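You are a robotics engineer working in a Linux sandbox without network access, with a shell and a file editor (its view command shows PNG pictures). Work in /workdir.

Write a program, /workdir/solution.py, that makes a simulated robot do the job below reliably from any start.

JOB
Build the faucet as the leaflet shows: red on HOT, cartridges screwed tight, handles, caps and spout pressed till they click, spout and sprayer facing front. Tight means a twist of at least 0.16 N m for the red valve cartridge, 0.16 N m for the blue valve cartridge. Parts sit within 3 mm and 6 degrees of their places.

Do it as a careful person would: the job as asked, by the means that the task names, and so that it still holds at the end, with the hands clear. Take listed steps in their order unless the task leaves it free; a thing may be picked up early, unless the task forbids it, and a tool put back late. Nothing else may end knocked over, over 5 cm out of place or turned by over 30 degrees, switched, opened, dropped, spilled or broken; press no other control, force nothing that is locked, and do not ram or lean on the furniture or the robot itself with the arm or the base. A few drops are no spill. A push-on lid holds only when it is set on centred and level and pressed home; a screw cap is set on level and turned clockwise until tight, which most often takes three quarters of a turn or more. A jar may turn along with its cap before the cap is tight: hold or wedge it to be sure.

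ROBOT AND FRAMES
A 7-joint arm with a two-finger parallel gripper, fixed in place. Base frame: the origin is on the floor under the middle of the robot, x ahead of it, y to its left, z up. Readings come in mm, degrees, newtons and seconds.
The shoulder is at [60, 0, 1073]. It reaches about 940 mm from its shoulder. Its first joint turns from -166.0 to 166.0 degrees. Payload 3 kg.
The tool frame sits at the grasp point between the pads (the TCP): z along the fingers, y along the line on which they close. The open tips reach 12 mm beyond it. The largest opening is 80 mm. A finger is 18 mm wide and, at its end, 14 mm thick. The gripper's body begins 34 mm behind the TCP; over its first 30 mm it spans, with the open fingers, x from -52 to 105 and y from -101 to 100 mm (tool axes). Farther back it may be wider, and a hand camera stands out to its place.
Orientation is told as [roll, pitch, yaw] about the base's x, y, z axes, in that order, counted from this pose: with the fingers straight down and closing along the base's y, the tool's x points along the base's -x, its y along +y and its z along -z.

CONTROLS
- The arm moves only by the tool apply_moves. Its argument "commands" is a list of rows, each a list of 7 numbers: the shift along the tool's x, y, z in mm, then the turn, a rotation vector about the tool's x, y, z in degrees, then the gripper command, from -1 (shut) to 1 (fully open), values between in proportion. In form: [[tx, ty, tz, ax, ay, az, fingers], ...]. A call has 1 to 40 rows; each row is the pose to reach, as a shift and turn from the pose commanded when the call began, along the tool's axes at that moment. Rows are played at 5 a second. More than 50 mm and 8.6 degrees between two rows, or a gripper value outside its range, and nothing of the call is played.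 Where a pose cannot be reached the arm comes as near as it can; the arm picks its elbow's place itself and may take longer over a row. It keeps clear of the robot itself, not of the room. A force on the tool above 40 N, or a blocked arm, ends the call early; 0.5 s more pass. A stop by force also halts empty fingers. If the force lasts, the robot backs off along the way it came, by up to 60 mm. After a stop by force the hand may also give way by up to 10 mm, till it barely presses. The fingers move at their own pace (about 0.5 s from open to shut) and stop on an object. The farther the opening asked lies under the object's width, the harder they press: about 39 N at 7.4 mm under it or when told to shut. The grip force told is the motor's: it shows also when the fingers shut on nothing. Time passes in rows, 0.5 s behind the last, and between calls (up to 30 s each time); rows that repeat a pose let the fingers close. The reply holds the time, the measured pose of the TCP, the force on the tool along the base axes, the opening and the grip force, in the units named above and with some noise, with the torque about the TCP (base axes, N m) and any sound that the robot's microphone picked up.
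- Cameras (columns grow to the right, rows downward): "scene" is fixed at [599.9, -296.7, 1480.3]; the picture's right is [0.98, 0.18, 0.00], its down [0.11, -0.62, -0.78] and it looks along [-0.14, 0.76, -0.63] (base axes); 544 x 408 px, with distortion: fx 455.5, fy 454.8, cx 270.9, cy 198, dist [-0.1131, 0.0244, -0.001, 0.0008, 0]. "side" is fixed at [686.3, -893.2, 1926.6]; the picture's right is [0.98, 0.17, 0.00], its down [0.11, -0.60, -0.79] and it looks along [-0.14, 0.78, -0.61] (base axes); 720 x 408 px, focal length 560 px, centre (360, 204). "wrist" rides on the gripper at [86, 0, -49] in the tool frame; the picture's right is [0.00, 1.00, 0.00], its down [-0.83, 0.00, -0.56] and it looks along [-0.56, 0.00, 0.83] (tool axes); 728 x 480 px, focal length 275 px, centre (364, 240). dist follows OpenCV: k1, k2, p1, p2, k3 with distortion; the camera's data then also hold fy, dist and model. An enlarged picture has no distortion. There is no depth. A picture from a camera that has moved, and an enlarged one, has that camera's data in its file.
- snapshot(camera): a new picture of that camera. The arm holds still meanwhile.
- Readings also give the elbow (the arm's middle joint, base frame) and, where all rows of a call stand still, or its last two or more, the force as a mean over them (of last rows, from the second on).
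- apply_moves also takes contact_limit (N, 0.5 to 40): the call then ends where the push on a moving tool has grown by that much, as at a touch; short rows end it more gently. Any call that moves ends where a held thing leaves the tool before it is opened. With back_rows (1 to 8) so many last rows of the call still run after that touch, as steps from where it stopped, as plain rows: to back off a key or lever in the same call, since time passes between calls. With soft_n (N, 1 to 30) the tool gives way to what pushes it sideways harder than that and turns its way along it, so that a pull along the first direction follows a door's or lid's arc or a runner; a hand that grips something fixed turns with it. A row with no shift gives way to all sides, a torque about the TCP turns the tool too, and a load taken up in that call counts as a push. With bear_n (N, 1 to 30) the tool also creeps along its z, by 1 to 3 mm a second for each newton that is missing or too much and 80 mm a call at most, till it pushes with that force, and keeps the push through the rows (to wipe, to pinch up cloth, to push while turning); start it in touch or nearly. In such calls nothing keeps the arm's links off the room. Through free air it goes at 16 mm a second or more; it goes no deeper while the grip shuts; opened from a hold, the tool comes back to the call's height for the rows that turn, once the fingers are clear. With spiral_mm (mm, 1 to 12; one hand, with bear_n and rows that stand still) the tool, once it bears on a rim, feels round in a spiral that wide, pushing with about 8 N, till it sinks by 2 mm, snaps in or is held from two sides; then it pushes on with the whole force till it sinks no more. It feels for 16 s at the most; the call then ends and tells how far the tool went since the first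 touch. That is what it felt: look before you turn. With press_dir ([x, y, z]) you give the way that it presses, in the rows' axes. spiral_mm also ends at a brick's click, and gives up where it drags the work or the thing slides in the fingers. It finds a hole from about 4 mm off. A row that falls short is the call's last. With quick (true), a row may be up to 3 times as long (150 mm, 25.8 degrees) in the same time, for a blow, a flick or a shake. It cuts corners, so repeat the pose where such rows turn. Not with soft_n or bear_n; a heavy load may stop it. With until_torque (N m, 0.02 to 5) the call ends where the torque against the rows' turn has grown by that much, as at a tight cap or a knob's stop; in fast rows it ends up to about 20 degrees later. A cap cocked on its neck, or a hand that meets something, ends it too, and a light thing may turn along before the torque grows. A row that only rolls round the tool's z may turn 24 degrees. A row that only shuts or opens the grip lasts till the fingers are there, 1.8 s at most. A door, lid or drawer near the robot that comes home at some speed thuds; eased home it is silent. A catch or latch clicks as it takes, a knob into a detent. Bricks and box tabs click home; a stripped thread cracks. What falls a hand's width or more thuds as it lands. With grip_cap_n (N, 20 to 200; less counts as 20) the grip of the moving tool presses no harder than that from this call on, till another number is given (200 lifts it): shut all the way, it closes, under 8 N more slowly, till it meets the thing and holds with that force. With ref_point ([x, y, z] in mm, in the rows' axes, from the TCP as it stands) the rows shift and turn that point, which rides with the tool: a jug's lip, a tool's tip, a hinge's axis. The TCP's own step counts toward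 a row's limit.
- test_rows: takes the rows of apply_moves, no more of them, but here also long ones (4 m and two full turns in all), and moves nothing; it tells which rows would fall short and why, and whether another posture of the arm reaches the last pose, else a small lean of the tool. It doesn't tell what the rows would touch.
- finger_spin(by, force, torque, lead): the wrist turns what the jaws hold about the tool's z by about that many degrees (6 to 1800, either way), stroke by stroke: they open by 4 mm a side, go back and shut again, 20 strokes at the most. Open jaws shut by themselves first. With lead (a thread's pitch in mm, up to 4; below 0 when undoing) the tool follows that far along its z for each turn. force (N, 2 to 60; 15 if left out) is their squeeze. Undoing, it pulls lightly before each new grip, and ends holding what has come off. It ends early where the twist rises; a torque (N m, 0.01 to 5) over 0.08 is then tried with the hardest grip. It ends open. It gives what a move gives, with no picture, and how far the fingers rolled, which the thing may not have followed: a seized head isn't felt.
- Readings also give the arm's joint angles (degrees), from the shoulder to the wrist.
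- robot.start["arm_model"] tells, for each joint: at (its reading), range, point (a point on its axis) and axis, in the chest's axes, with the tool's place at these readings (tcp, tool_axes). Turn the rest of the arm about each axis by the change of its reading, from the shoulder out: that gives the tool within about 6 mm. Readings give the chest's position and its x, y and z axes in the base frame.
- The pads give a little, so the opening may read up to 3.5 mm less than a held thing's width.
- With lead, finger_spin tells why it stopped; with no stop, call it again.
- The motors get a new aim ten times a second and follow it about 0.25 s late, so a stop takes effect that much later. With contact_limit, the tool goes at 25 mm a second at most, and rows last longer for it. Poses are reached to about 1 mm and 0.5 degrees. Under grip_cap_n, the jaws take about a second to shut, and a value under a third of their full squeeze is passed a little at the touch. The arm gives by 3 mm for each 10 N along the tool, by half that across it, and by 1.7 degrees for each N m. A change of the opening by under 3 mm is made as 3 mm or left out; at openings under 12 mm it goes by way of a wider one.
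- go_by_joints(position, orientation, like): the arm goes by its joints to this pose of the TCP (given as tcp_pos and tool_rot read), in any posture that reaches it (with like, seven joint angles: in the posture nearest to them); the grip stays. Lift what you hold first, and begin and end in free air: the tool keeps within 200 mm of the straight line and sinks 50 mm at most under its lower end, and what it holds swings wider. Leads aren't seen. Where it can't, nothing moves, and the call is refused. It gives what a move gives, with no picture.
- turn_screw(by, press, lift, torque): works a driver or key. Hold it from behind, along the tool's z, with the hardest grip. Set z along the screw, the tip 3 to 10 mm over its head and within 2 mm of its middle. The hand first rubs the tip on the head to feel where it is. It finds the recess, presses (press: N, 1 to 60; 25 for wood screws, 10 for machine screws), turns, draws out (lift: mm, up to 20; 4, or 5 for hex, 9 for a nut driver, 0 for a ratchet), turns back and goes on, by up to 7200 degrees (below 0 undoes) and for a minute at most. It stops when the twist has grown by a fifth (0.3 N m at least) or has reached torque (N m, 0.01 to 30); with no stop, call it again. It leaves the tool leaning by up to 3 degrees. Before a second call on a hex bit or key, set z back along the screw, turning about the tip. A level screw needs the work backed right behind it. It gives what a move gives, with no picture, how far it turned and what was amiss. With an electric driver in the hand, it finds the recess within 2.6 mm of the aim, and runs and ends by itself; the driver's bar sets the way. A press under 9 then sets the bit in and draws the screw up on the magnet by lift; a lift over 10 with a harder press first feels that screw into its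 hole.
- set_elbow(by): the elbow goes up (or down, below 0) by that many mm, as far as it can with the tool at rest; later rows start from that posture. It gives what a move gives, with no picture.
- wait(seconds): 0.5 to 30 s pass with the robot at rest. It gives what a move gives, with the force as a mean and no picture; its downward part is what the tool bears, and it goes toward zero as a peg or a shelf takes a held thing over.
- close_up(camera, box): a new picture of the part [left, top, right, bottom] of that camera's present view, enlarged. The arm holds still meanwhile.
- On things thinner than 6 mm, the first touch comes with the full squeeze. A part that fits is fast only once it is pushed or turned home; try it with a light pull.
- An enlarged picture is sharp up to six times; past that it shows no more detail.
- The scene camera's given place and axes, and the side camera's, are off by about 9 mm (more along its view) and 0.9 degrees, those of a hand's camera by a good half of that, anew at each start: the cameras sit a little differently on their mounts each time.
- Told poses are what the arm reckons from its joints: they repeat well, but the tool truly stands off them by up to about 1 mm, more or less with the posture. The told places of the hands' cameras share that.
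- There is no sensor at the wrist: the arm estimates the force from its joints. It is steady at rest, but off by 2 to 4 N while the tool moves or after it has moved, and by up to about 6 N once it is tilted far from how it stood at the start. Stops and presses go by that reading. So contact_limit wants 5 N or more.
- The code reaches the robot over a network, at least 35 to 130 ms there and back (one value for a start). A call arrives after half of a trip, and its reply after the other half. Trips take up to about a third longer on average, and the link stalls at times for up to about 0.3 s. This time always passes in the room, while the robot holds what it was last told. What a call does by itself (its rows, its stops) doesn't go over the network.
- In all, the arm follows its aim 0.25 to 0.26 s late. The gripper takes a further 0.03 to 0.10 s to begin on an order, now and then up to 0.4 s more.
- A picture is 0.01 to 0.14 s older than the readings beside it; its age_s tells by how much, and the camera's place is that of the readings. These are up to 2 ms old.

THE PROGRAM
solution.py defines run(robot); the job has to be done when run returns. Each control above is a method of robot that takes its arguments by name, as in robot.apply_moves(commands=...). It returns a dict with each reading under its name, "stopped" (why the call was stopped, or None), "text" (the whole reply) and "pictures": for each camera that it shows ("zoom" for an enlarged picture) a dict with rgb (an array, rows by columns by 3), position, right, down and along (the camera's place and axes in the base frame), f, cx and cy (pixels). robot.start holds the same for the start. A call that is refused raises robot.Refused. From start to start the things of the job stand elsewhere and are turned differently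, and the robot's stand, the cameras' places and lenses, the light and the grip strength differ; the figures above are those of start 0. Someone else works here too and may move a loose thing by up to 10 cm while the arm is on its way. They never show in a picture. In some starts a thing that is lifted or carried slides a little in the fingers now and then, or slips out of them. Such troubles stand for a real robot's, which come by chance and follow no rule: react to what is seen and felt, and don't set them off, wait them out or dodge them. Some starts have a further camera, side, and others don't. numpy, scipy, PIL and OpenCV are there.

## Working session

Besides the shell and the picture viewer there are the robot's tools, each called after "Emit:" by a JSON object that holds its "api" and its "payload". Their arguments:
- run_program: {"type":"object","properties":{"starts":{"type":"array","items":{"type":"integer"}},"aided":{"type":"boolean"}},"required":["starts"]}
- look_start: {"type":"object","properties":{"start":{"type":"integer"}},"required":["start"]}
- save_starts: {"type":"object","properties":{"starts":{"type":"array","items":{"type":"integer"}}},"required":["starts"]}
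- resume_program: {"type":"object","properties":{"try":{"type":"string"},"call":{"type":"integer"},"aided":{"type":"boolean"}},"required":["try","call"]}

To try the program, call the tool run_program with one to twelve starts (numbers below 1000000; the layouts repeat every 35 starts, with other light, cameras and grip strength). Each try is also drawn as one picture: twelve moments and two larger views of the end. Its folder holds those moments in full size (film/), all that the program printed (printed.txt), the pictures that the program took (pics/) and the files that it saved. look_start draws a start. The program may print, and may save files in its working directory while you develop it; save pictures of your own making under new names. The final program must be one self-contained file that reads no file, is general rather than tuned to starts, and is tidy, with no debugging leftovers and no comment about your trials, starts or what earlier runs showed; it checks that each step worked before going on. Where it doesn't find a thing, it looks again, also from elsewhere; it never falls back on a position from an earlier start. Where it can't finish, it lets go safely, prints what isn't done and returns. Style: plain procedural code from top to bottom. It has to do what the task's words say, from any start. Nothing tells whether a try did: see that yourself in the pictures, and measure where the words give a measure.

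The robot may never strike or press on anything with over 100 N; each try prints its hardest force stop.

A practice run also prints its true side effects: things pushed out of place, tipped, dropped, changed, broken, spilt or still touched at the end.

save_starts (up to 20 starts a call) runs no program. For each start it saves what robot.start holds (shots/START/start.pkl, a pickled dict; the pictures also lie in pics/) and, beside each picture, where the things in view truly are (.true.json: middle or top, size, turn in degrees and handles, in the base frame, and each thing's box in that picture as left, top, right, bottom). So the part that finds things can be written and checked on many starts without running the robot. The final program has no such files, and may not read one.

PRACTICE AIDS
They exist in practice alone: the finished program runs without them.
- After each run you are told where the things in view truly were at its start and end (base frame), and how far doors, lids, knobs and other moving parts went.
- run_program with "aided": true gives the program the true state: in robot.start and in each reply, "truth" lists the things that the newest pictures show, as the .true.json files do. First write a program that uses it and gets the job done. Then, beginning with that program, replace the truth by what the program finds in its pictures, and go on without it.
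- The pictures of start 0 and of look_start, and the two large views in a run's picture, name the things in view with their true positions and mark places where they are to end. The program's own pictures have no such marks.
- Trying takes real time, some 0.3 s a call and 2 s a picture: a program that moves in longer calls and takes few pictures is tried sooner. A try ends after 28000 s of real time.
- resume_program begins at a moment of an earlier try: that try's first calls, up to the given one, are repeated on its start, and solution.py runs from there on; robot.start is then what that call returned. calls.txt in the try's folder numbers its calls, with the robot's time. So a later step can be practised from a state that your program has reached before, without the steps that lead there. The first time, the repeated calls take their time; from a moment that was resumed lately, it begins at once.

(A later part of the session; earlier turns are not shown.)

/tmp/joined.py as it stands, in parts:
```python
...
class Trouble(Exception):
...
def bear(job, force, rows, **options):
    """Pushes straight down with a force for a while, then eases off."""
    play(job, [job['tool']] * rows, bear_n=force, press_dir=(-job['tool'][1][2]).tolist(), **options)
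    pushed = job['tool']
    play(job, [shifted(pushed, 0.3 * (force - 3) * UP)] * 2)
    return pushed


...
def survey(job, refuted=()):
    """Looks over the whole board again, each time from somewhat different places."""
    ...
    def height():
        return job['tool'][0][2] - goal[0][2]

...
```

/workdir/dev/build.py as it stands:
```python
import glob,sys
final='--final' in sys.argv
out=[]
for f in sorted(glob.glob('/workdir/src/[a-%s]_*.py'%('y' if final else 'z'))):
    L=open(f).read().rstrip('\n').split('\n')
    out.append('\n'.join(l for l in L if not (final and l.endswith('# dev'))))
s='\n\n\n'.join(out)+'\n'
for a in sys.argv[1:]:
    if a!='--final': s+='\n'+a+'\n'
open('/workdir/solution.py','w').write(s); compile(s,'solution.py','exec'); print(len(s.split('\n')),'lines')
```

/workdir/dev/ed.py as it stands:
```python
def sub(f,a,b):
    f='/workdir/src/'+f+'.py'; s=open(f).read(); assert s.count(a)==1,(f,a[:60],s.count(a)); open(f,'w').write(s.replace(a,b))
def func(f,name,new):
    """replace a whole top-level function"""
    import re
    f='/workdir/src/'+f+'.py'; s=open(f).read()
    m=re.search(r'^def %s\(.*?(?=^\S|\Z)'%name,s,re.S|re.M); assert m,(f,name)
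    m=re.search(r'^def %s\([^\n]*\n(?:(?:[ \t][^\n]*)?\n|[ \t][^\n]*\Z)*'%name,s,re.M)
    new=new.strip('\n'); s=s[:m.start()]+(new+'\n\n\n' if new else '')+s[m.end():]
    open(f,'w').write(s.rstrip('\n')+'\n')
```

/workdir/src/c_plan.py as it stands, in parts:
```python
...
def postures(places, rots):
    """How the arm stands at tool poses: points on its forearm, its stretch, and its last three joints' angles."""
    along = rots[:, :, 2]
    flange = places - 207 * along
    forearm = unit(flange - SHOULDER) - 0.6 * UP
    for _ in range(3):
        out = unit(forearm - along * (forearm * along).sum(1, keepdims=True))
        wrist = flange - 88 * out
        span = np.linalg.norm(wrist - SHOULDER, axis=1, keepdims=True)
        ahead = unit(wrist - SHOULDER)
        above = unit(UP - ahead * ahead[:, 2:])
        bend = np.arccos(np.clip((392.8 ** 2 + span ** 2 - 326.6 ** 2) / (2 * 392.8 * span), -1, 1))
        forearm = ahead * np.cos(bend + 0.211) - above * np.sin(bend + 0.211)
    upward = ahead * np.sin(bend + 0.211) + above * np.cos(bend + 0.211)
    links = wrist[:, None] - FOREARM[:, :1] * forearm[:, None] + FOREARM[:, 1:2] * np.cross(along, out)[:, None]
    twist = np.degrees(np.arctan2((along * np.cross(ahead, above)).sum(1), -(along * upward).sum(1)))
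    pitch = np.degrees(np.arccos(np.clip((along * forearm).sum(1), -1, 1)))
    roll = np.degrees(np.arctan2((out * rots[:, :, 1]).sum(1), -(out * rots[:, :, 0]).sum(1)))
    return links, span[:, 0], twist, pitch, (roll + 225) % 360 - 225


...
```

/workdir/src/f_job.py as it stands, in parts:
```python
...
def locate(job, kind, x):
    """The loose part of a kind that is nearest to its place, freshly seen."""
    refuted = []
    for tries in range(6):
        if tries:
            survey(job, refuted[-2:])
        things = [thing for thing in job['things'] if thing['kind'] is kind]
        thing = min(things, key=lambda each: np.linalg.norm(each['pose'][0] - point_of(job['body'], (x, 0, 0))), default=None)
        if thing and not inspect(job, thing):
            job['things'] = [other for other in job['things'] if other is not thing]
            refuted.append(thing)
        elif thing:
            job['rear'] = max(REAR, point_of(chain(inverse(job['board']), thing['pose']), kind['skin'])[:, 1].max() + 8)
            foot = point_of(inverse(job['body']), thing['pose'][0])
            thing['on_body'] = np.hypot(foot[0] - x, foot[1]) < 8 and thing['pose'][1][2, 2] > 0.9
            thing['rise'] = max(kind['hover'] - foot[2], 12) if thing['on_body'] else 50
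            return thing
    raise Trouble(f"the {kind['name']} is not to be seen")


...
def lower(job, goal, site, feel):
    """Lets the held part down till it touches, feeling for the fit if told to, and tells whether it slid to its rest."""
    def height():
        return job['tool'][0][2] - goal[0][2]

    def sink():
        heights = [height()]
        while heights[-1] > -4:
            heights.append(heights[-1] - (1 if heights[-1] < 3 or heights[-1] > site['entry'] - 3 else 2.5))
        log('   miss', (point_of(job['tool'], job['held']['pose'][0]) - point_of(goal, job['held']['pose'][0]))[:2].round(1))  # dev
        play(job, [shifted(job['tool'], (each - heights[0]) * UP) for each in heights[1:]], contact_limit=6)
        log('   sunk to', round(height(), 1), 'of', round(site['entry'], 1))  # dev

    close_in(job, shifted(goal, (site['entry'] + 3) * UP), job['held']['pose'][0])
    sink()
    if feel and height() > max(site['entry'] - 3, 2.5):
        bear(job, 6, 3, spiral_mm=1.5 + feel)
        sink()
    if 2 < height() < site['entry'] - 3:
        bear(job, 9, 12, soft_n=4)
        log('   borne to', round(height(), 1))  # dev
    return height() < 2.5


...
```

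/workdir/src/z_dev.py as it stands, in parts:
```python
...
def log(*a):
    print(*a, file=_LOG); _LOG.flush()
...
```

```bash
cd /workdir && python3 - <<'E'
import sys; sys.path.insert(0,'dev')
from ed import *
sub('f_job',"""    if 2 < height() < site['entry'] - 3:
        bear(job, 9, 12, soft_n=4)
        log('   borne to', round(height(), 1))  # dev
""","""    for _ in range(3):
        if 2 < height() < site['entry'] - 3:
            bear(job, 9, 12, soft_n=4)
            log('   borne to', round(height(), 1))  # dev
""")
sub('f_job',"""            survey(job, refuted[-2:])
""","""            survey(job, refuted[-2:] if tries % 3 != 1 else [])
""")
E
python3 dev/build.py
```

```text
1675 lines
```

Emit:
{"api": "run_program", "payload": {"starts": [9,10,12,14,15,16,17,18,19,20,21,22]}}

```text
start 9: the program ran to its end; ended at 800 s after 399 calls; force stops 0; side effects: none; picture: runs/022_start9/film.png
truly, at the start (base frame, mm): faucet body middle [614.0, -439.0, 792.0], turned 33.0 degrees; valve cover middle [721.0, -93.0, 770.0], turned -165.0 degrees; valve cover middle [338.0, -433.0, 770.0], turned -103.0 degrees; spout collar middle [360.0, -603.0, 761.0], turned -171.0 degrees; side sprayer middle [424.0, -700.0, 808.0], turned -133.0 degrees; red valve cartridge middle [807.0, -265.0, 778.0], turned -133.0 degrees; red ringed handle middle [676.0, -164.0, 771.0], turned -133.0 degrees; red index cap middle [634.0, -224.0, 759.0], turned 85.0 degrees; blue valve cartridge middle [483.0, -618.0, 778.0], turned -133.0 degrees; blue ringed handle middle [371.0, -496.0, 771.0], turned -133.0 degrees; blue index cap middle [442.0, -418.0, 759.0], turned -133.0 degrees; gooseneck spout middle [867.0, -169.0, 860.0], turned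 -133.0 degrees; gray kit board middle [586.0, -387.0, 763.0], turned -133.0 degrees
truly, at the end (base frame, mm): faucet body middle [613.0, -438.0, 792.0], turned 33.0 degrees; valve cover middle [668.0, -402.0, 806.0], turned 170.0 degrees; valve cover middle [500.0, -512.0, 806.0], turned -78.0 degrees; spout collar middle [583.0, -457.0, 797.0], turned -117.0 degrees; side sprayer middle [735.0, -367.0, 830.0], turned 34.0 degrees; red valve cartridge middle [500.0, -511.0, 815.0], turned 168.0 degrees; red ringed handle middle [500.0, -511.0, 844.0], turned -168.0 degrees; red index cap middle [500.0, -511.0, 863.0], turned 56.0 degrees; blue valve cartridge middle [668.0, -402.0, 815.0], turned -37.0 degrees; blue ringed handle middle [668.0, -402.0, 844.0], turned -108.0 degrees; blue index cap middle [668.0, -402.0, 863.0], turned -116.0 degrees; gooseneck spout middle [614.0, -505.0, 916.0], turned 32.0 degrees; gray kit board middle [586.0, -387.0, 763.0], turned -133.0 degrees

start 10: the program ran to its end; ended at 930 s after 471 calls; force stops 0; side effects: none; picture: runs/022_start10/film.png
truly, at the start (base frame, mm): faucet body middle [550.0, 568.0, 792.0], turned 136.0 degrees; valve cover middle [333.0, 707.0, 770.0], turned 118.0 degrees; valve cover middle [785.0, 283.0, 770.0], turned 91.0 degrees; spout collar middle [466.0, 330.0, 756.0], turned -62.0 degrees; side sprayer middle [786.0, 383.0, 808.0], turned 98.0 degrees; red valve cartridge middle [370.0, 779.0, 778.0], turned -44.0 degrees; red ringed handle middle [261.0, 628.0, 771.0], turned -6.0 degrees; red index cap middle [343.0, 577.0, 759.0], turned -44.0 degrees; blue valve cartridge middle [717.0, 447.0, 778.0], turned -44.0 degrees; blue ringed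 handle middle [592.0, 339.0, 771.0], turned -44.0 degrees; blue index cap middle [516.0, 411.0, 759.0], turned -44.0 degrees; gooseneck spout middle [276.0, 841.0, 860.0], turned -44.0 degrees; gray kit board middle [488.0, 556.0, 763.0], turned -44.0 degrees
truly, at the end (base frame, mm): faucet body middle [550.0, 567.0, 792.0], turned 136.0 degrees; valve cover middle [503.0, 612.0, 806.0], turned 88.0 degrees; valve cover middle [648.0, 474.0, 806.0], turned 70.0 degrees; spout collar middle [575.0, 543.0, 797.0], turned -118.0 degrees; side sprayer middle [454.0, 670.0, 830.0], turned 135.0 degrees; red valve cartridge middle [647.0, 474.0, 815.0], turned -54.0 degrees; red ringed handle middle [647.0, 474.0, 844.0], turned -41.0 degrees; red index cap middle [647.0, 474.0, 863.0], turned -69.0 degrees; blue valve cartridge middle [502.0, 612.0, 815.0], turned 67.0 degrees; blue ringed handle middle [502.0, 612.0, 844.0], turned -24.0 degrees; blue index cap middle [502.0, 612.0, 863.0], turned -31.0 degrees; gooseneck spout middle [614.0, 584.0, 916.0], turned 136.0 degrees

start 12: the program ran to its end; ended at 801 s after 426 calls; force stops 0; side effects: none; picture: runs/022_start12/film.png
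truly, at the start (base frame, mm): faucet body middle [351.0, 512.0, 792.0], turned -45.0 degrees; valve cover middle [232.0, 456.0, 770.0], turned -52.0 degrees; valve cover middle [268.0, 401.0, 770.0], turned -51.0 degrees; spout collar middle [56.0, 525.0, 761.0], turned -15.0 degrees; side sprayer middle [630.0, 311.0, 808.0], turned -45.0 degrees; red valve cartridge middle [208.0, 709.0, 778.0], turned -45.0 degrees; red ringed handle middle [122.0, 583.0, 771.0], turned -173.0 degrees; red index cap middle [178.0, 508.0, 759.0], turned -45.0 degrees; blue valve cartridge middle [550.0, 372.0, 778.0], turned -45.0 degrees; blue ringed handle middle [424.0, 265.0, 771.0], turned -45.0 degrees; blue index cap middle [365.0, 319.0, 759.0], turned -62.0 degrees; gooseneck spout middle [115.0, 772.0, 860.0], turned -45.0 degrees; gray kit board middle [323.0, 484.0, 763.0], turned -45.0 degrees
truly, at the end (base frame, mm): faucet body middle [351.0, 512.0, 792.0], turned -45.0 degrees; valve cover middle [254.0, 607.0, 806.0], turned -63.0 degrees; valve cover middle [397.0, 466.0, 806.0], turned -15.0 degrees; spout collar middle [326.0, 536.0, 797.0], turned -12.0 degrees; side sprayer middle [445.0, 409.0, 830.0], turned -45.0 degrees; red valve cartridge middle [255.0, 607.0, 815.0], turned -80.0 degrees; red ringed handle middle [255.0, 607.0, 844.0], turned -168.0 degrees; red index cap middle [255.0, 607.0, 863.0], turned -48.0 degrees; blue valve cartridge middle [397.0, 466.0, 815.0], turned 14.0 degrees; blue ringed handle middle [397.0, 466.0, 844.0], turned -24.0 degrees; blue index cap middle [397.0, 466.0, 863.0], turned -52.0 degrees; gooseneck spout middle [286.0, 496.0, 916.0], turned -44.0 degrees; gray kit board middle [323.0, 484.0, 763.0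], turned -45.0 degrees

start 14: the program ran to its end; ended at 1036 s after 502 calls; force stops 0; side effects: none; picture: runs/022_start14/film.png
truly, at the start (base frame, mm): faucet body middle [509.0, 445.0, 792.0], turned -45.0 degrees; valve cover middle [485.0, 328.0, 770.0], turned -20.0 degrees; valve cover middle [629.0, 251.0, 770.0], turned -46.0 degrees; spout collar middle [551.0, 572.0, 761.0], turned -143.0 degrees; side sprayer middle [786.0, 242.0, 808.0], turned -45.0 degrees; red valve cartridge middle [368.0, 643.0, 778.0], turned -45.0 degrees; red ringed handle middle [262.0, 516.0, 771.0], turned -45.0 degrees; red index cap middle [336.0, 442.0, 759.0], turned -45.0 degrees; blue valve cartridge middle [707.0, 304.0, 778.0], turned -45.0 degrees; blue ringed handle middle [580.0, 198.0, 771.0], turned -45.0 degrees; blue index cap middle [547.0, 251.0, 759.0], turned 128.0 degrees; gooseneck spout middle [275.0, 707.0, 860.0], turned -45.0 degrees
truly, at the end (base frame, mm): faucet body middle [508.0, 445.0, 792.0], turned -45.0 degrees; valve cover middle [413.0, 539.0, 806.0], turned 15.0 degrees; valve cover middle [554.0, 399.0, 806.0], turned -1.0 degrees; spout collar middle [484.0, 470.0, 797.0], turned -87.0 degrees; side sprayer middle [602.0, 341.0, 830.0], turned -45.0 degrees; red valve cartridge middle [413.0, 540.0, 815.0], turned -93.0 degrees; red ringed handle middle [413.0, 540.0, 844.0], turned -55.0 degrees; red index cap middle [413.0, 540.0, 863.0], turned -45.0 degrees; blue valve cartridge middle [554.0, 399.0, 815.0], turned -1.0 degrees; blue ringed handle middle [554.0, 399.0, 844.0], turned -25.0 degrees; blue index cap middle [554.0, 399.0, 863.0], turned 140.0 degrees; gooseneck spout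 middle [443.0, 429.0, 916.0], turned -45.0 degrees; gray kit board middle [481.0, 417.0, 763.0], turned -45.0 degrees

start 15: the program ran to its end; ended at 1202 s after 552 calls; force stops 0; side effects: none; picture: runs/022_start15/film.png
truly, at the start (base frame, mm): faucet body middle [597.0, 548.0, 792.0], turned -43.0 degrees; valve cover middle [194.0, 592.0, 770.0], turned 92.0 degrees; valve cover middle [510.0, 435.0, 770.0], turned -128.0 degrees; spout collar middle [221.0, 493.0, 757.0], turned -125.0 degrees; side sprayer middle [806.0, 283.0, 808.0], turned -45.0 degrees; red valve cartridge middle [388.0, 686.0, 778.0], turned -45.0 degrees; red ringed handle middle [281.0, 576.0, 771.0], turned -24.0 degrees; red index cap middle [356.0, 485.0, 759.0], turned -45.0 degrees; blue valve cartridge middle [727.0, 346.0, 778.0], turned -45.0 degrees; blue ringed handle middle [599.0, 240.0, 771.0], turned -45.0 degrees; blue index cap middle [525.0, 314.0, 759.0], turned -45.0 degrees; gooseneck spout middle [296.0, 750.0, 860.0], turned -45.0 degrees
truly, at the end (base frame, mm): faucet body middle [597.0, 548.0, 792.0], turned -43.0 degrees; valve cover middle [644.0, 503.0, 806.0], turned 53.0 degrees; valve cover middle [499.0, 640.0, 806.0], turned -98.0 degrees; spout collar middle [340.0, 486.0, 772.0], turned 150.0 degrees; side sprayer middle [806.0, 283.0, 808.0], turned -45.0 degrees; red valve cartridge middle [498.0, 640.0, 815.0], turned -101.0 degrees; red ringed handle middle [498.0, 640.0, 844.0], turned 104.0 degrees; red index cap middle [498.0, 640.0, 863.0], turned -50.0 degrees; blue valve cartridge middle [644.0, 503.0, 815.0], turned 15.0 degrees; blue ringed handle middle [644.0, 503.0, 844.0], turned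 -55.0 degrees; blue index cap middle [644.0, 503.0, 863.0], turned -41.0 degrees; gooseneck spout middle [296.0, 750.0, 860.0], turned -46.0 degrees
Stopped: the spout collar did not get to its place. Not done: spout collar, spout, sprayer

start 16: the program ran to its end; ended at 782 s after 381 calls; force stops 0; side effects: none; picture: runs/022_start16/film.png
truly, at the start (base frame, mm): faucet body middle [497.0, 416.0, 792.0], turned -45.0 degrees; valve cover middle [194.0, 599.0, 770.0], turned 117.0 degrees; valve cover middle [729.0, 176.0, 770.0], turned -80.0 degrees; spout collar middle [396.0, 340.0, 761.0], turned 1.0 degrees; side sprayer middle [777.0, 236.0, 808.0], turned -47.0 degrees; red valve cartridge middle [372.0, 651.0, 778.0], turned -47.0 degrees; red ringed handle middle [262.0, 527.0, 771.0], turned -47.0 degrees; red index cap middle [334.0, 450.0, 759.0], turned -47.0 degrees; blue valve cartridge middle [700.0, 300.0, 778.0], turned -47.0 degrees; blue ringed handle middle [569.0, 198.0, 771.0], turned -47.0 degrees; blue index cap middle [525.0, 229.0, 759.0], turned -113.0 degrees; gooseneck spout middle [282.0, 717.0, 860.0], turned -47.0 degrees; gray kit board middle [478.0, 421.0, 763.0], turned -47.0 degrees
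truly, at the end (base frame, mm): faucet body middle [497.0, 415.0, 792.0], turned -45.0 degrees; valve cover middle [401.0, 510.0, 806.0], turned 127.0 degrees; valve cover middle [542.0, 369.0, 806.0], turned 25.0 degrees; spout collar middle [472.0, 439.0, 797.0], turned 47.0 degrees; side sprayer middle [591.0, 311.0, 830.0], turned -45.0 degrees; red valve cartridge middle [401.0, 510.0, 815.0], turned -102.0 degrees; red ringed handle middle [401.0, 510.0, 844.0], turned -47.0 degrees; red index cap middle [401.0, 510.0, 863.0], turned -32.0 degrees; blue valve cartridge middle [543.0, 369.0, 815.0], turned 39.0 degrees; blue ringed handle middle [543.0, 369.0, 844.0], turned -32.0 degrees; blue index cap middle [543.0, 369.0, 863.0], turned -104.0 degrees; gooseneck spout middle [431.0, 400.0, 916.0], turned -46.0 degrees; gray kit board middle [478.0, 421.0, 763.0], turned -47.0 degrees

start 17: the program ran to its end; ended at 758 s after 382 calls; force stops 0; side effects: none; picture: runs/022_start17/film.png
truly, at the start (base frame, mm): faucet body middle [468.0, 540.0, 792.0], turned -45.0 degrees; valve cover middle [575.0, 589.0, 770.0], turned -89.0 degrees; valve cover middle [632.0, 214.0, 770.0], turned -129.0 degrees; spout collar middle [345.0, 444.0, 761.0], turned 125.0 degrees; side sprayer middle [744.0, 334.0, 808.0], turned -45.0 degrees; red valve cartridge middle [328.0, 739.0, 778.0], turned -45.0 degrees; red ringed handle middle [221.0, 612.0, 771.0], turned -45.0 degrees; red index cap middle [253.0, 573.0, 759.0], turned 47.0 degrees; blue valve cartridge middle [665.0, 397.0, 778.0], turned -45.0 degrees; blue ringed handle middle [537.0, 292.0, 771.0], turned -45.0 degrees; blue index cap middle [459.0, 350.0, 759.0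], turned -27.0 degrees; gooseneck spout middle [236.0, 803.0, 860.0], turned -46.0 degrees; gray kit board middle [440.0, 512.0, 763.0], turned -45.0 degrees
truly, at the end (base frame, mm): faucet body middle [468.0, 539.0, 792.0], turned -45.0 degrees; valve cover middle [373.0, 636.0, 806.0], turned -55.0 degrees; valve cover middle [514.0, 493.0, 806.0], turned -79.0 degrees; spout collar middle [444.0, 564.0, 797.0], turned 165.0 degrees; side sprayer middle [561.0, 434.0, 830.0], turned -45.0 degrees; red valve cartridge middle [373.0, 635.0, 815.0], turned -37.0 degrees; red ringed handle middle [373.0, 635.0, 844.0], turned -56.0 degrees; red index cap middle [373.0, 635.0, 863.0], turned 38.0 degrees; blue valve cartridge middle [513.0, 493.0, 815.0], turned 25.0 degrees; blue ringed handle middle [513.0, 493.0, 845.0], turned -30.0 degrees; blue index cap middle [513.0, 493.0, 863.0], turned -21.0 degrees; gooseneck spout middle [403.0, 524.0, 916.0], turned -45.0 degrees; gray kit board middle [440.0, 512.0, 763.0], turned -45.0 degrees

start 18: the program ran to its end; ended at 767 s after 369 calls; force stops 0; side effects: none; picture: runs/022_start18/film.png
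truly, at the start (base frame, mm): faucet body middle [714.0, -11.0, 792.0], turned -91.0 degrees; valve cover middle [567.0, 5.0, 770.0], turned 104.0 degrees; valve cover middle [810.0, -183.0, 770.0], turned -116.0 degrees; spout collar middle [636.0, -330.0, 761.0], turned 45.0 degrees; side sprayer middle [760.0, -352.0, 808.0], turned -91.0 degrees; red valve cartridge middle [759.0, 229.0, 778.0], turned -91.0 degrees; red ringed handle middle [594.0, 217.0, 771.0], turned -91.0 degrees; red index cap middle [581.0, 115.0, 759.0], turned 116.0 degrees; blue valve cartridge middle [750.0, -251.0, 778.0], turned -91.0 degrees; blue ringed handle middle [585.0, -233.0, 771.0], turned -91.0 degrees; blue index cap middle [587.0, -128.0, 759.0], turned -91.0 degrees; gooseneck spout middle [740.0, 339.0, 860.0], turned -91.0 degrees
truly, at the end (base frame, mm): faucet body middle [714.0, -11.0, 792.0], turned -91.0 degrees; valve cover middle [717.0, 124.0, 806.0], turned 130.0 degrees; valve cover middle [713.0, -75.0, 806.0], turned -150.0 degrees; spout collar middle [715.0, 24.0, 797.0], turned 124.0 degrees; side sprayer middle [704.0, -150.0, 830.0], turned -92.0 degrees; red valve cartridge middle [716.0, 124.0, 815.0], turned -139.0 degrees; red ringed handle middle [716.0, 124.0, 844.0], turned -101.0 degrees; red index cap middle [716.0, 124.0, 863.0], turned 113.0 degrees; blue valve cartridge middle [713.0, -76.0, 815.0], turned -47.0 degrees; blue ringed handle middle [713.0, -76.0, 844.0], turned -71.0 degrees; blue index cap middle [713.0, -76.0, 863.0], turned -87.0 degrees; gooseneck spout middle [658.0, 26.0, 916.0], turned -91.0 degrees; gray kit board middle [675.0, -10.0, 763.0], turned -91.0 degrees

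start 19: the program ran to its end; ended at 796 s after 408 calls; force stops 0; side effects: none; picture: runs/022_start19/film.png
truly, at the start (base frame, mm): faucet body middle [416.0, -500.0, 792.0], turned -142.0 degrees; valve cover middle [322.0, -227.0, 770.0], turned -158.0 degrees; valve cover middle [231.0, -783.0, 766.0], turned 36.0 degrees; spout collar middle [270.0, -335.0, 761.0], turned 103.0 degrees; side sprayer middle [142.0, -752.0, 808.0], turned -134.0 degrees; red valve cartridge middle [538.0, -328.0, 778.0], turned -134.0 degrees; red ringed handle middle [409.0, -224.0, 771.0], turned -134.0 degrees; red index cap middle [336.0, -299.0, 759.0], turned -134.0 degrees; blue valve cartridge middle [203.0, -672.0, 778.0], turned -134.0 degrees; blue ringed handle middle [106.0, -563.0, 771.0], turned -122.0 degrees; blue index cap middle [168.0, -471.0, 759.0], turned -134.0 degrees; gooseneck spout middle [600.0, -234.0, 860.0], turned -134.0 degrees; gray kit board middle [313.0, -444.0, 763.0], turned -134.0 degrees; faucet leaflet middle [521.0, -669.0, 873.0], turned -135.0 degrees
truly, at the end (base frame, mm): faucet body middle [416.0, -499.0, 792.0], turned -142.0 degrees; valve cover middle [522.0, -417.0, 806.0], turned -158.0 degrees; valve cover middle [363.0, -540.0, 806.0], turned 86.0 degrees; spout collar middle [443.0, -477.0, 797.0], turned 61.0 degrees; side sprayer middle [301.0, -580.0, 830.0], turned -142.0 degrees; red valve cartridge middle [522.0, -416.0, 815.0], turned 156.0 degrees; red ringed handle middle [522.0, -416.0, 844.0], turned -144.0 degrees; red index cap middle [522.0, -416.0, 863.0], turned -126.0 degrees; blue valve cartridge middle [364.0, -539.0, 815.0], turned -99.0 degrees; blue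 ringed handle middle [364.0, -539.0, 844.0], turned -3.0 degrees; blue index cap middle [364.0, -539.0, 863.0], turned -121.0 degrees; gooseneck spout middle [409.0, -433.0, 916.0], turned -142.0 degrees; gray kit board middle [313.0, -444.0, 763.0], turned -134.0 degrees

start 20: the program ran to its end; ended at 912 s after 454 calls; force stops 0; side effects: none; picture: runs/022_start20/film.png
truly, at the start (base frame, mm): faucet body middle [615.0, -122.0, 792.0], turned -95.0 degrees; valve cover middle [676.0, 107.0, 770.0], turned 155.0 degrees; valve cover middle [713.0, -391.0, 763.0], turned 19.0 degrees; spout collar middle [352.0, -209.0, 759.0], turned -106.0 degrees; side sprayer middle [616.0, -477.0, 808.0], turned -90.0 degrees; red valve cartridge middle [594.0, 122.0, 767.0], turned 108.0 degrees; red ringed handle middle [446.0, 99.0, 771.0], turned -58.0 degrees; red index cap middle [438.0, -17.0, 759.0], turned -90.0 degrees; blue valve cartridge middle [604.0, -377.0, 778.0], turned -90.0 degrees; blue ringed handle middle [439.0, -362.0, 771.0], turned -90.0 degrees; blue index cap middle [439.0, -257.0, 759.0], turned -90.0 degrees; gooseneck spout middle [582.0, 214.0, 860.0], turned -90.0 degrees; gray kit board middle [524.0, -137.0, 763.0], turned -90.0 degrees
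truly, at the end (base frame, mm): faucet body middle [615.0, -122.0, 792.0], turned -95.0 degrees; valve cover middle [626.0, 12.0, 806.0], turned 165.0 degrees; valve cover middle [609.0, -187.0, 806.0], turned 76.0 degrees; spout collar middle [617.0, -87.0, 797.0], turned -121.0 degrees; side sprayer middle [595.0, -261.0, 830.0], turned -94.0 degrees; red valve cartridge middle [626.0, 13.0, 815.0], turned -144.0 degrees; red ringed handle middle [626.0, 13.0, 844.0], turned -74.0 degrees; red index cap middle [626.0, 13.0, 863.0], turned -84.0 degrees; blue valve cartridge middle [609.0, -187.0, 815.0], turned -45.0 degrees; blue ringed handle middle [609.0, -187.0, 844.0], turned -65.0 degrees; blue index cap middle [609.0, -187.0, 863.0], turned -77.0 degrees; gooseneck spout middle [561.0, -84.0, 916.0], turned -93.0 degrees; gray kit board middle [524.0, -137.0, 763.0], turned -90.0 degrees

start 21: the program ran to its end; ended at 987 s after 497 calls; force stops 0; side effects: none; picture: runs/022_start21/film.png
truly, at the start (base frame, mm): faucet body middle [599.0, -408.0, 792.0], turned -136.0 degrees; valve cover middle [806.0, -194.0, 770.0], turned -34.0 degrees; valve cover middle [467.0, -325.0, 770.0], turned -176.0 degrees; spout collar middle [310.0, -522.0, 761.0], turned -37.0 degrees; side sprayer middle [392.0, -682.0, 808.0], turned -136.0 degrees; red valve cartridge middle [799.0, -269.0, 778.0], turned -136.0 degrees; red ringed handle middle [670.0, -174.0, 771.0], turned 61.0 degrees; red index cap middle [598.0, -235.0, 759.0], turned -136.0 degrees; blue valve cartridge middle [448.0, -634.0, 766.0], turned -32.0 degrees; blue ringed handle middle [351.0, -475.0, 771.0], turned -136.0 degrees; blue index cap middle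 [409.0, -425.0, 759.0], turned -79.0 degrees; gooseneck spout middle [864.0, -177.0, 860.0], turned -136.0 degrees; gray kit board middle [571.0, -379.0, 763.0], turned -136.0 degrees
truly, at the end (base frame, mm): faucet body middle [599.0, -408.0, 792.0], turned -136.0 degrees; valve cover middle [696.0, -314.0, 806.0], turned -134.0 degrees; valve cover middle [553.0, -453.0, 806.0], turned -156.0 degrees; spout collar middle [623.0, -384.0, 797.0], turned 28.0 degrees; side sprayer middle [494.0, -500.0, 830.0], turned -135.0 degrees; red valve cartridge middle [696.0, -314.0, 815.0], turned -119.0 degrees; red ringed handle middle [696.0, -314.0, 844.0], turned 51.0 degrees; red index cap middle [696.0, -314.0, 863.0], turned -113.0 degrees; blue valve cartridge middle [552.0, -453.0, 815.0], turned 173.0 degrees; blue ringed handle middle [552.0, -453.0, 844.0], turned 179.0 degrees; blue index cap middle [552.0, -453.0, 863.0], turned -67.0 degrees; gooseneck spout middle [585.0, -343.0, 916.0], turned -136.0 degrees; gray kit board middle [571.0, -379.0, 763.0], turned -136.0 degrees

start 22: the program ran to its end; ended at 902 s after 436 calls; force stops 0; side effects: none; picture: runs/022_start22/film.png
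truly, at the start (base frame, mm): faucet body middle [697.0, -425.0, 792.0], turned 43.0 degrees; valve cover middle [654.0, -75.0, 765.0], turned -71.0 degrees; valve cover middle [294.0, -430.0, 765.0], turned 46.0 degrees; spout collar middle [540.0, -285.0, 761.0], turned 40.0 degrees; side sprayer middle [403.0, -688.0, 808.0], turned -13.0 degrees; red valve cartridge middle [829.0, -267.0, 778.0], turned -135.0 degrees; red ringed handle middle [702.0, -134.0, 771.0], turned -38.0 degrees; red index cap middle [660.0, -192.0, 759.0], turned -142.0 degrees; blue valve cartridge middle [487.0, -605.0, 778.0], turned -135.0 degrees; blue ringed handle middle [365.0, -467.0, 771.0], turned -67.0 degrees; blue index cap middle [457.0, -403.0, 759.0], turned -135.0 degrees; gooseneck spout middle [893.0, -175.0, 860.0], turned -136.0 degrees
truly, at the end (base frame, mm): faucet body middle [696.0, -425.0, 792.0], turned 43.0 degrees; valve cover middle [745.0, -382.0, 806.0], turned 51.0 degrees; valve cover middle [597.0, -517.0, 806.0], turned -33.0 degrees; spout collar middle [670.0, -448.0, 797.0], turned 71.0 degrees; side sprayer middle [805.0, -336.0, 830.0], turned 43.0 degrees; red valve cartridge middle [597.0, -516.0, 815.0], turned 170.0 degrees; red ringed handle middle [597.0, -516.0, 844.0], turned -68.0 degrees; red index cap middle [597.0, -516.0, 863.0], turned -165.0 degrees; blue valve cartridge middle [744.0, -381.0, 815.0], turned -79.0 degrees; blue ringed handle middle [744.0, -381.0, 844.0], turned 88.0 degrees; blue index cap middle [744.0, -381.0, 863.0], turned 1.0 degrees; gooseneck spout middle [709.0, -490.0, 916.0], turned 43.0 degrees
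```

```bash
cd /workdir && python3 dev/s.py 22
```

```text
022_start9 t 800.1 END cpu 38 
  [spout collar -35 L410] sunk 4.0/43.5
022_start10 t 929.8 END cpu 60 
  [valve cover -135 L131] THUD | !! the valve cover slipped out of the fingers | SURVEY
  [spout collar -35 L428] v079_inspect 0.82 t22 | hold 4.8/1.5 | v082_hold 0.40 t24 | !! the spout collar can't be put down as it is held | SURVEY
  [spout -35 L511] plan spout c70 lean25 stage
  [sprayer 140 L599] hold 3.9/1.1 | sunk 18.7/25.7
022_start12 t 801.1 END cpu 55 
  [valve cover 65 L195] v031_confirm 0.02 t0 | !! the valve cover is no longer where it was seen | SURVEY | v040_seated 0.37 t0
  [red handle -135 L266] sunk 11.5/15.6
  [spout -35 L488] hold 3.6/0.6
022_start14 t 1035.5 END cpu 111 
  [valve cover 65 L188] v031_confirm 0.07 t0 | !! the valve cover is no longer where it was seen | SURVEY
  [red handle -135 L266] sunk 12.6/15.6
  [spout collar -35 L454] v077_inspect 0.68 t176 | !! the hand has no way to move the spout collar | SURVEY | v078_inspect 0.76 t178 | !! the hand has no way to move the spout collar | SURVEY | sunk 30.3/43.5 | borne to 7.5
  [spout -35 L572] hold 7.4/2.3 | hold 4.5/1.5
  [sprayer 140 L619] sunk 21.5/25.7
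022_start15 t 1202.3 END cpu 170 Stopped: the spout collar did not get to its place. Not done: spout collar, spout, sprayer
  [red handle -135 L220] v039_inspect 0.02 t87 | SURVEY | THUD | !! the red handle slipped out of the fingers | SURVEY | sunk 12.7/15.6
  [red cap -135 L376] sunk 3.9/5.5
  [spout collar -35 L462] v080_inspect 0.75 t155 | plan spout collar c377 lean20 stage | v084_inspect 0.78 t90 | plan spout collar c334 lean0 stage | v088_inspect 0.77 t90 | plan spout collar c334 lean0 stage | v092_inspect 0.77 t90 | plan spout collar c334 lean0 stage | v096_inspect 0.76 t90 | plan spout collar c333 lean0 stage | v100_inspect 0.81 t90 | plan spout collar c334 lean0 stage | v104_inspect 0.71 t90 | plan spout collar c333 lean0 stage | v108_inspect 0.77 t90 | plan spout collar c334 lean0 stage | v112_inspect 0.75 t90 | plan spout collar c333 lean0 stage | v116_inspect 0.76 t89 | plan spout collar c335 lean1 stage | v120_inspect 0.77 t90 | plan spout collar c333 lean0 stage | v124_inspect 0.76 t90 | plan spout collar c333 lean0 stage
022_start16 t 782.4 END cpu 45 
  [blue cap 65 L362] v073_hold 0.34 t0
022_start17 t 758.2 END cpu 37 
  [red cap -135 L310] sunk 5.4/5.5
  [spout collar -35 L401] sunk 16.4/43.5
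  [sprayer 140 L489] sunk 20.6/25.7
022_start18 t 767.1 END cpu 37 
  [valve cover 65 L179] v030_inspect 0.65 t13 | v031_confirm 0.38 t12 | v032_confirm 0.40 t12 | hold 3.9/7.9
022_start19 t 795.6 END cpu 42 
  [valve cover 65 L176] v030_inspect 0.63 t27
  [blue handle 65 L267] v049_confirm 0.01 t0 | !! the blue handle is no longer where it was seen | SURVEY
  [spout -35 L474] sunk 20.8/24.4
022_start20 t 912.4 END cpu 65 
  [red cartridge -135 L38] v001_inspect 0.69 t83 | plan red cartridge c210 lean1 stage | v005_inspect 0.75 t90 | plan red cartridge c88 lean53 final
  [valve cover 65 L208] v034_inspect 0.79 t18 | !! the hand was stopped: stopped in row 8: the force on the tool chang | SURVEY
  [red handle -135 L281] sunk 14.2/15.6
  [blue handle 65 L334] sunk 12.9/15.6
  [spout collar -35 L466] v081_inspect 0.58 t31 | hold 1.1/4.1
  [spout -35 L507] hold 4.3/1.2 | sunk 23.0/24.4 | sunk 22.8/24.4 | sunk 22.8/24.4
  [sprayer 140 L585] sunk 20.9/25.7
022_start21 t 987.1 END cpu 73 
  [blue cartridge 65 L92] v011_inspect 0.84 t90 | plan blue cartridge c253 lean15 stage | v014_inspect 0.90 t90 | plan blue cartridge c194 lean0 stage | v018_inspect 0.84 t90 | plan blue cartridge c78 lean45 final | sunk 9.0/9.5
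  [blue handle 65 L326] !! the hand was stopped: stopped in row 8: the force on the tool chang | SURVEY
  [red cap -135 L401] v067_confirm 0.00 t0 | !! the red cap is no longer where it was seen | SURVEY | sunk 5.1/5.5
  [sprayer 140 L615] sunk 22.8/25.7 | sunk 21.5/25.7
022_start22 t 901.9 END cpu 54 
  [valve cover -135 L133] v021_inspect 0.65 t23 | v029_seated 0.38 t1
  [valve cover 65 L174] v030_inspect 0.69 t24 | v038_seated 0.19 t1
  [blue cap 65 L352] v068_confirm 0.00 t0 | !! the blue cap is no longer where it was seen | SURVEY
  [spout -35 L460] plan spout c70 lean17 stage | hold 4.5/1.8 | hold 5.0/1.8
```

```bash
cd /workdir && sed -n 462,520p runs/022_start15/log.txt | cut -c1-220; cat dev/v.py; rm -f /tmp/m.png; python3 dev/v.py runs/022_start15 2 80-85
```

```text
===== spout collar -35 726.0
      . apply 2  t 727.5 [645.6, 504.2, 910.0] F [0.3, 0.5, 0.4] w 79.5 j [ 46  54 -10  59   8  69  -2] [ 0 69  1]  
      . apply 19  t 732.0 [220.6, 493.1, 836.1] F [-0.3, -1.4, 0.2] w 79.5 j [ 71  19   1 134   0  28   0] [ 0 28  0]  
      . apply 18  t 736.3 [239.3, 485.9, 831.4] F [2.0, 0.0, -0.8] w 79.5 j [  38   23   28  132    8   30 -105] [ -28   33 -119]  
   v080_inspect.jpg spout collar score 0.75 foot [219.  489.7 765. ] tilt 154.7 [ 0.29  0.31 -0.9 ]
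   rival valve cover 0.37
   rival red handle 0.31
   rival blue handle 0.31
   PLAN spout collar cost 377 grip [-2.1  0.   6.9] w44 lean 20 stage [338. 498. 774.] [ 91.  52. -91.]
      . apply 2  t 748.1 [239.8, 486.3, 831.2] F [1.6, 0.4, -1.3] w 55.7 j [  38   23   28  132    8   30 -105] [ -28   33 -118]  
      . apply 15  t 751.7 [232.8, 504.6, 802.3] F [1.3, -0.1, -0.2] w 55.7 j [  39   36   31  115  -13   53 -149] [ -10   52 -164]  
   elbow aside -86
      . set_e 0 {'by': 150} t 752.7 [233.2, 504.1, 802.4] F [2.7, 1.0, 0.3] w 55.7 j [  44   34   25  116   -8   52 -152] [ -10   52 -164]  ['out of reach, approached as far as the arm can: row 1']
   v081_confirm.jpg spout collar score 0.77 foot [218.  489.7 764.8] tilt 154.9
      . apply 2  t 753.8 [229.2, 500.3, 787.9] F [1.2, 0.0, -0.2] w 55.7 j [  44   35   25  116   -9   50 -152] [ -10   50 -165]  
      . apply 8 {'contact_limit': 9} t 756.0 [222.8, 494.0, 759.4] F [0.6, 0.8, 0.3] w 55.7 j [  45   38   24  117  -11   46 -151] [ -11   46 -165]  
   v082_confirm.jpg spout collar score 0.59 foot [218.1 489.9 765. ] tilt 154.6
      . apply 2  t 757.8 [222.5, 493.7, 759.5] F [1.4, 0.8, 0.4] w 42.9 j [  45   38   24  117  -11   47 -150] [ -11   47 -165]  
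      . apply 7  t 759.7 [222.4, 492.8, 810.0] F [1.7, 0.5, -0.8] w 42.9 j [  43   32   27  119   -8   51 -152] [ -10   51 -165]  
   hold moved [0.3 0.8]
   v083_hold.jpg spout collar score 0.65 foot [218.8 488.9 815.8] tilt 155.2
   placing cost 27.0 lean 46
      . apply 23  t 765.1 [317.2, 491.9, 810.2] F [1.8, 1.9, -0.2] w 42.9 j [ 65  48  -4  85   4  89 -26] [ -2  89 -25]  
      . apply 6  t 766.9 [335.2, 491.1, 806.1] F [1.7, 2.0, 0.3] w 42.9 j [67 53 -8 77  6 96 -3] [ 0 96  1]  
      . apply 24 {'contact_limit': 6} t 772.4 [334.6, 492.0, 776.7] F [3.4, 1.2, 1.8] w 42.9 j [66 57 -8 76  6 94 -3] [ 0 94  1] stopped in row 23: the force on the tool changed by as much as was asked; the commanded pos
      . apply 2  t 773.7 [334.6, 492.0, 776.8] F [3.4, 1.6, 1.3] w 56.0 j [66 57 -8 76  6 94 -3] [ 0 94  1]  
      . apply 5  t 775.4 [350.2, 520.2, 808.4] F [2.1, 1.6, -1.3] w 56.0 j [ 65  61  -8  63   6 102  -2] [  0 102   1]  
      . apply 2  t 776.5 [350.2, 520.1, 808.4] F [2.0, 1.3, -1.6] w 80.0 j [ 65  61  -8  63   6 102  -2] [  0 102   1]  
      . apply 11  t 779.4 [333.5, 490.7, 852.3] F [1.6, -0.8, 0.3] w 80.0 j [ 69  22  -8 125   5  33  -3] [ 0 33  0]  
      . apply 18  t 783.6 [352.2, 480.3, 849.4] F [-0.1, -2.0, -1.3] w 80.0 j [  41   24   15  123   15   36 -108] [ -24   38 -114]  
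   v084_inspect.jpg spout collar score 0.78 foot [343.9 495.9 771.8] tilt 90.0 [-0.5  -0.86  0.  ]
   rival valve cover 0.23
   rival red handle 0.18
   rival blue handle 0.19
   PLAN spout collar cost 334 grip [-3.  0.  9.] w44 lean 0 stage [338. 498. 774.] [ 91.  52. -91.]
      . apply 2  t 794.5 [352.2, 480.2, 849.3] F [0.0, -1.9, -1.2] w 56.0 j [  41   24   15  123   15   36 -108] [ -24   38 -114]  
      . apply 18  t 798.7 [339.5, 488.8, 820.3] F [1.0, -0.2, 0.5] w 56.0 j [ 69  26  -9 124   8  30  -5] [ 0 30  0]  
   v085_confirm.jpg spout collar score 0.79 foot [344.2 496.2 771.6] tilt 90.5
      . apply 2  t 799.8 [339.2, 488.3, 804.3] F [0.5, 0.6, -0.7] w 56.0 j [ 69  29  -8 124   8  28  -5] [ 0 28  0]  
      . apply 8 {'contact_limit': 9} t 802.0 [339.0, 487.3, 775.3] F [1.4, -0.4, -0.2] w 56.0 j [ 68  32  -7 123   9  24  -6] [ 0 24  0]  
   v086_confirm.jpg spout collar score 0.88 foot [344.4 496.3 771.9] tilt 90.3
      . apply 2  t 803.3 [339.3, 487.3, 775.3] F [2.2, -0.5, 0.0] w 40.3 j [ 68  32  -7 123   9  24  -6] [ 0 24  0]  
      . apply 7  t 805.2 [339.1, 488.3, 824.8] F [1.8, -0.4, -1.0] w 40.3 j [ 69  26  -8 124   7  31  -4] [ 0 30  0]  
   hold moved [1.2 0.4]
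   v087_hold.jpg spout collar score 0.84 foot [344.9 497.4 821. ] tilt 88.9
   placing cost 7.0 lean 1
      . apply 3  t 806.6 [333.3, 489.4, 807.8] F [2.2, -0.5, 0.5] w 40.3 j [ 68  28  -7 125   8  27  -5] [ 0 27  0]  
      . apply 24 {'contact_limit': 6} t 812.0 [332.3, 488.8, 775.4] F [-0.7, -1.0, 1.8] w 40.3 j [ 69  32  -7 124  10  24  -7] [ 0 23  0] stopped in row 24: the force on the tool changed by as much as was asked; the comm
      . apply 2  t 813.2 [332.4, 488.5, 775.2] F [0.2, -0.8, 0.8] w 56.3 j [ 69  32  -8 124  10  24  -6] [ 1 24  1]  
      . apply 5  t 814.8 [332.1, 488.1, 821.1] F [2.2, 0.3, -0.4] w 56.3 j [ 70  26  -9 126   8  29  -5] [ 0 28  1]  
      . apply 2  t 816.0 [332.2, 488.1, 821.0] F [1.9, 0.1, 0.0] w 80.0 j [ 70  26  -9 125   8  29  -4] [ 0 28  1]  
      . apply 4  t 817.4 [333.1, 490.0, 849.3] F [0.1, 0.1, 0.0] w 80.0 j [ 70  22  -9 125   7  32  -5] [ 0 32  0]  
      . apply 17  t 821.5 [351.9, 480.4, 846.5] F [0.2, 0.9, -1.0] w 80.0 j [  40   24   16  123   14   36 -108] [ -25   38 -114]  
   v088_inspect.jpg spout collar score 0.77 foot [338.  497.4 772.2] tilt 90.1 [-0.49 -0.87 -0.  ]
   rival valve cover 0.23
   rival red handle 0.16
   rival blue handle 0.16
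   PLAN spout collar cost 334 grip [-3.  0.  9.] w44 lean 0 stage [338. 498. 774.] [ 91.  52. -91.]
      . apply 2  t 832.1 [351.9, 480.4, 846.7] F [0.1, 0.9, -0.9] w 56.0 j [  40   24   16  123   14   36 -108] [ -25   38 -114]  
import sys,glob,cv2,numpy as np
d=glob.glob('/workdir/runs/%s'%sys.argv[1])[0]; ims=[]
ns=[n for a in sys.argv[2:] for n in (range(int(a.split('-')[0]),int(a.split('-')[1])+1) if '-' in a else [int(a)])]
for n in ns:
    f=glob.glob(d+'/v%03d_*'%n)[0]; im=cv2.imread(f)
    for i in range(0,im.shape[1],486):
        t=im[:,i:i+486].copy(); cv2.putText(t,f.split('/')[-1][:-4],(5,20),0,.7,(0,255,255),2); ims.append(t)
c=3 if len(ims)<=9 else 4
ims+=[ims[0]*0]*(-len(ims)%c)
m=np.vstack([np.hstack(ims[i:i+c]) for i in range(0,len(ims),c)])
cv2.imwrite('/tmp/m.png',m if c==3 else cv2.resize(m,None,fx=.8,fy=.8,interpolation=cv2.INTER_AREA))Traceback (most recent call last):
  File "/workdir/dev/v.py", line 2, in <module>
    d=glob.glob('/workdir/runs/%s'%sys.argv[1])[0]; ims=[]
      ~~~~~~~~~~~~~~~~~~~~~~~~~~~~~~~~~~~~~~~~~^^^
IndexError: list index out of range
```

View /tmp/m.png

```text
The path /tmp/m.png does not exist. Please provide a valid path.
```

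```bash
cd /workdir && rm -f /tmp/m.png; python3 dev/v.py 022_start15 80-85; ls runs/022_start15/pics | wc -l;  ls runs/022_start15/pics | sed -n 100,135p | tr '\n' ' '
```

```text
320
194_zoom.png 197_zoom.json 197_zoom.png 199_wrist.json 199_wrist.png 201_wrist.json 201_wrist.png 203_wrist.json 203_wrist.png 205_wrist.json 205_wrist.png 208_wrist.json 208_wrist.png 210_wrist.json 210_wrist.png 212_zoom.json 212_zoom.png 214_zoom.json 214_zoom.png 218_zoom.json 218_zoom.png 221_zoom.json 221_zoom.png 224_zoom.json 224_zoom.png 231_wrist.json 231_wrist.png 233_wrist.json 233_wrist.png 236_wrist.json 236_wrist.png 238_wrist.json 238_wrist.png 240_wrist.json 240_wrist.png 242_wrist.json 
```

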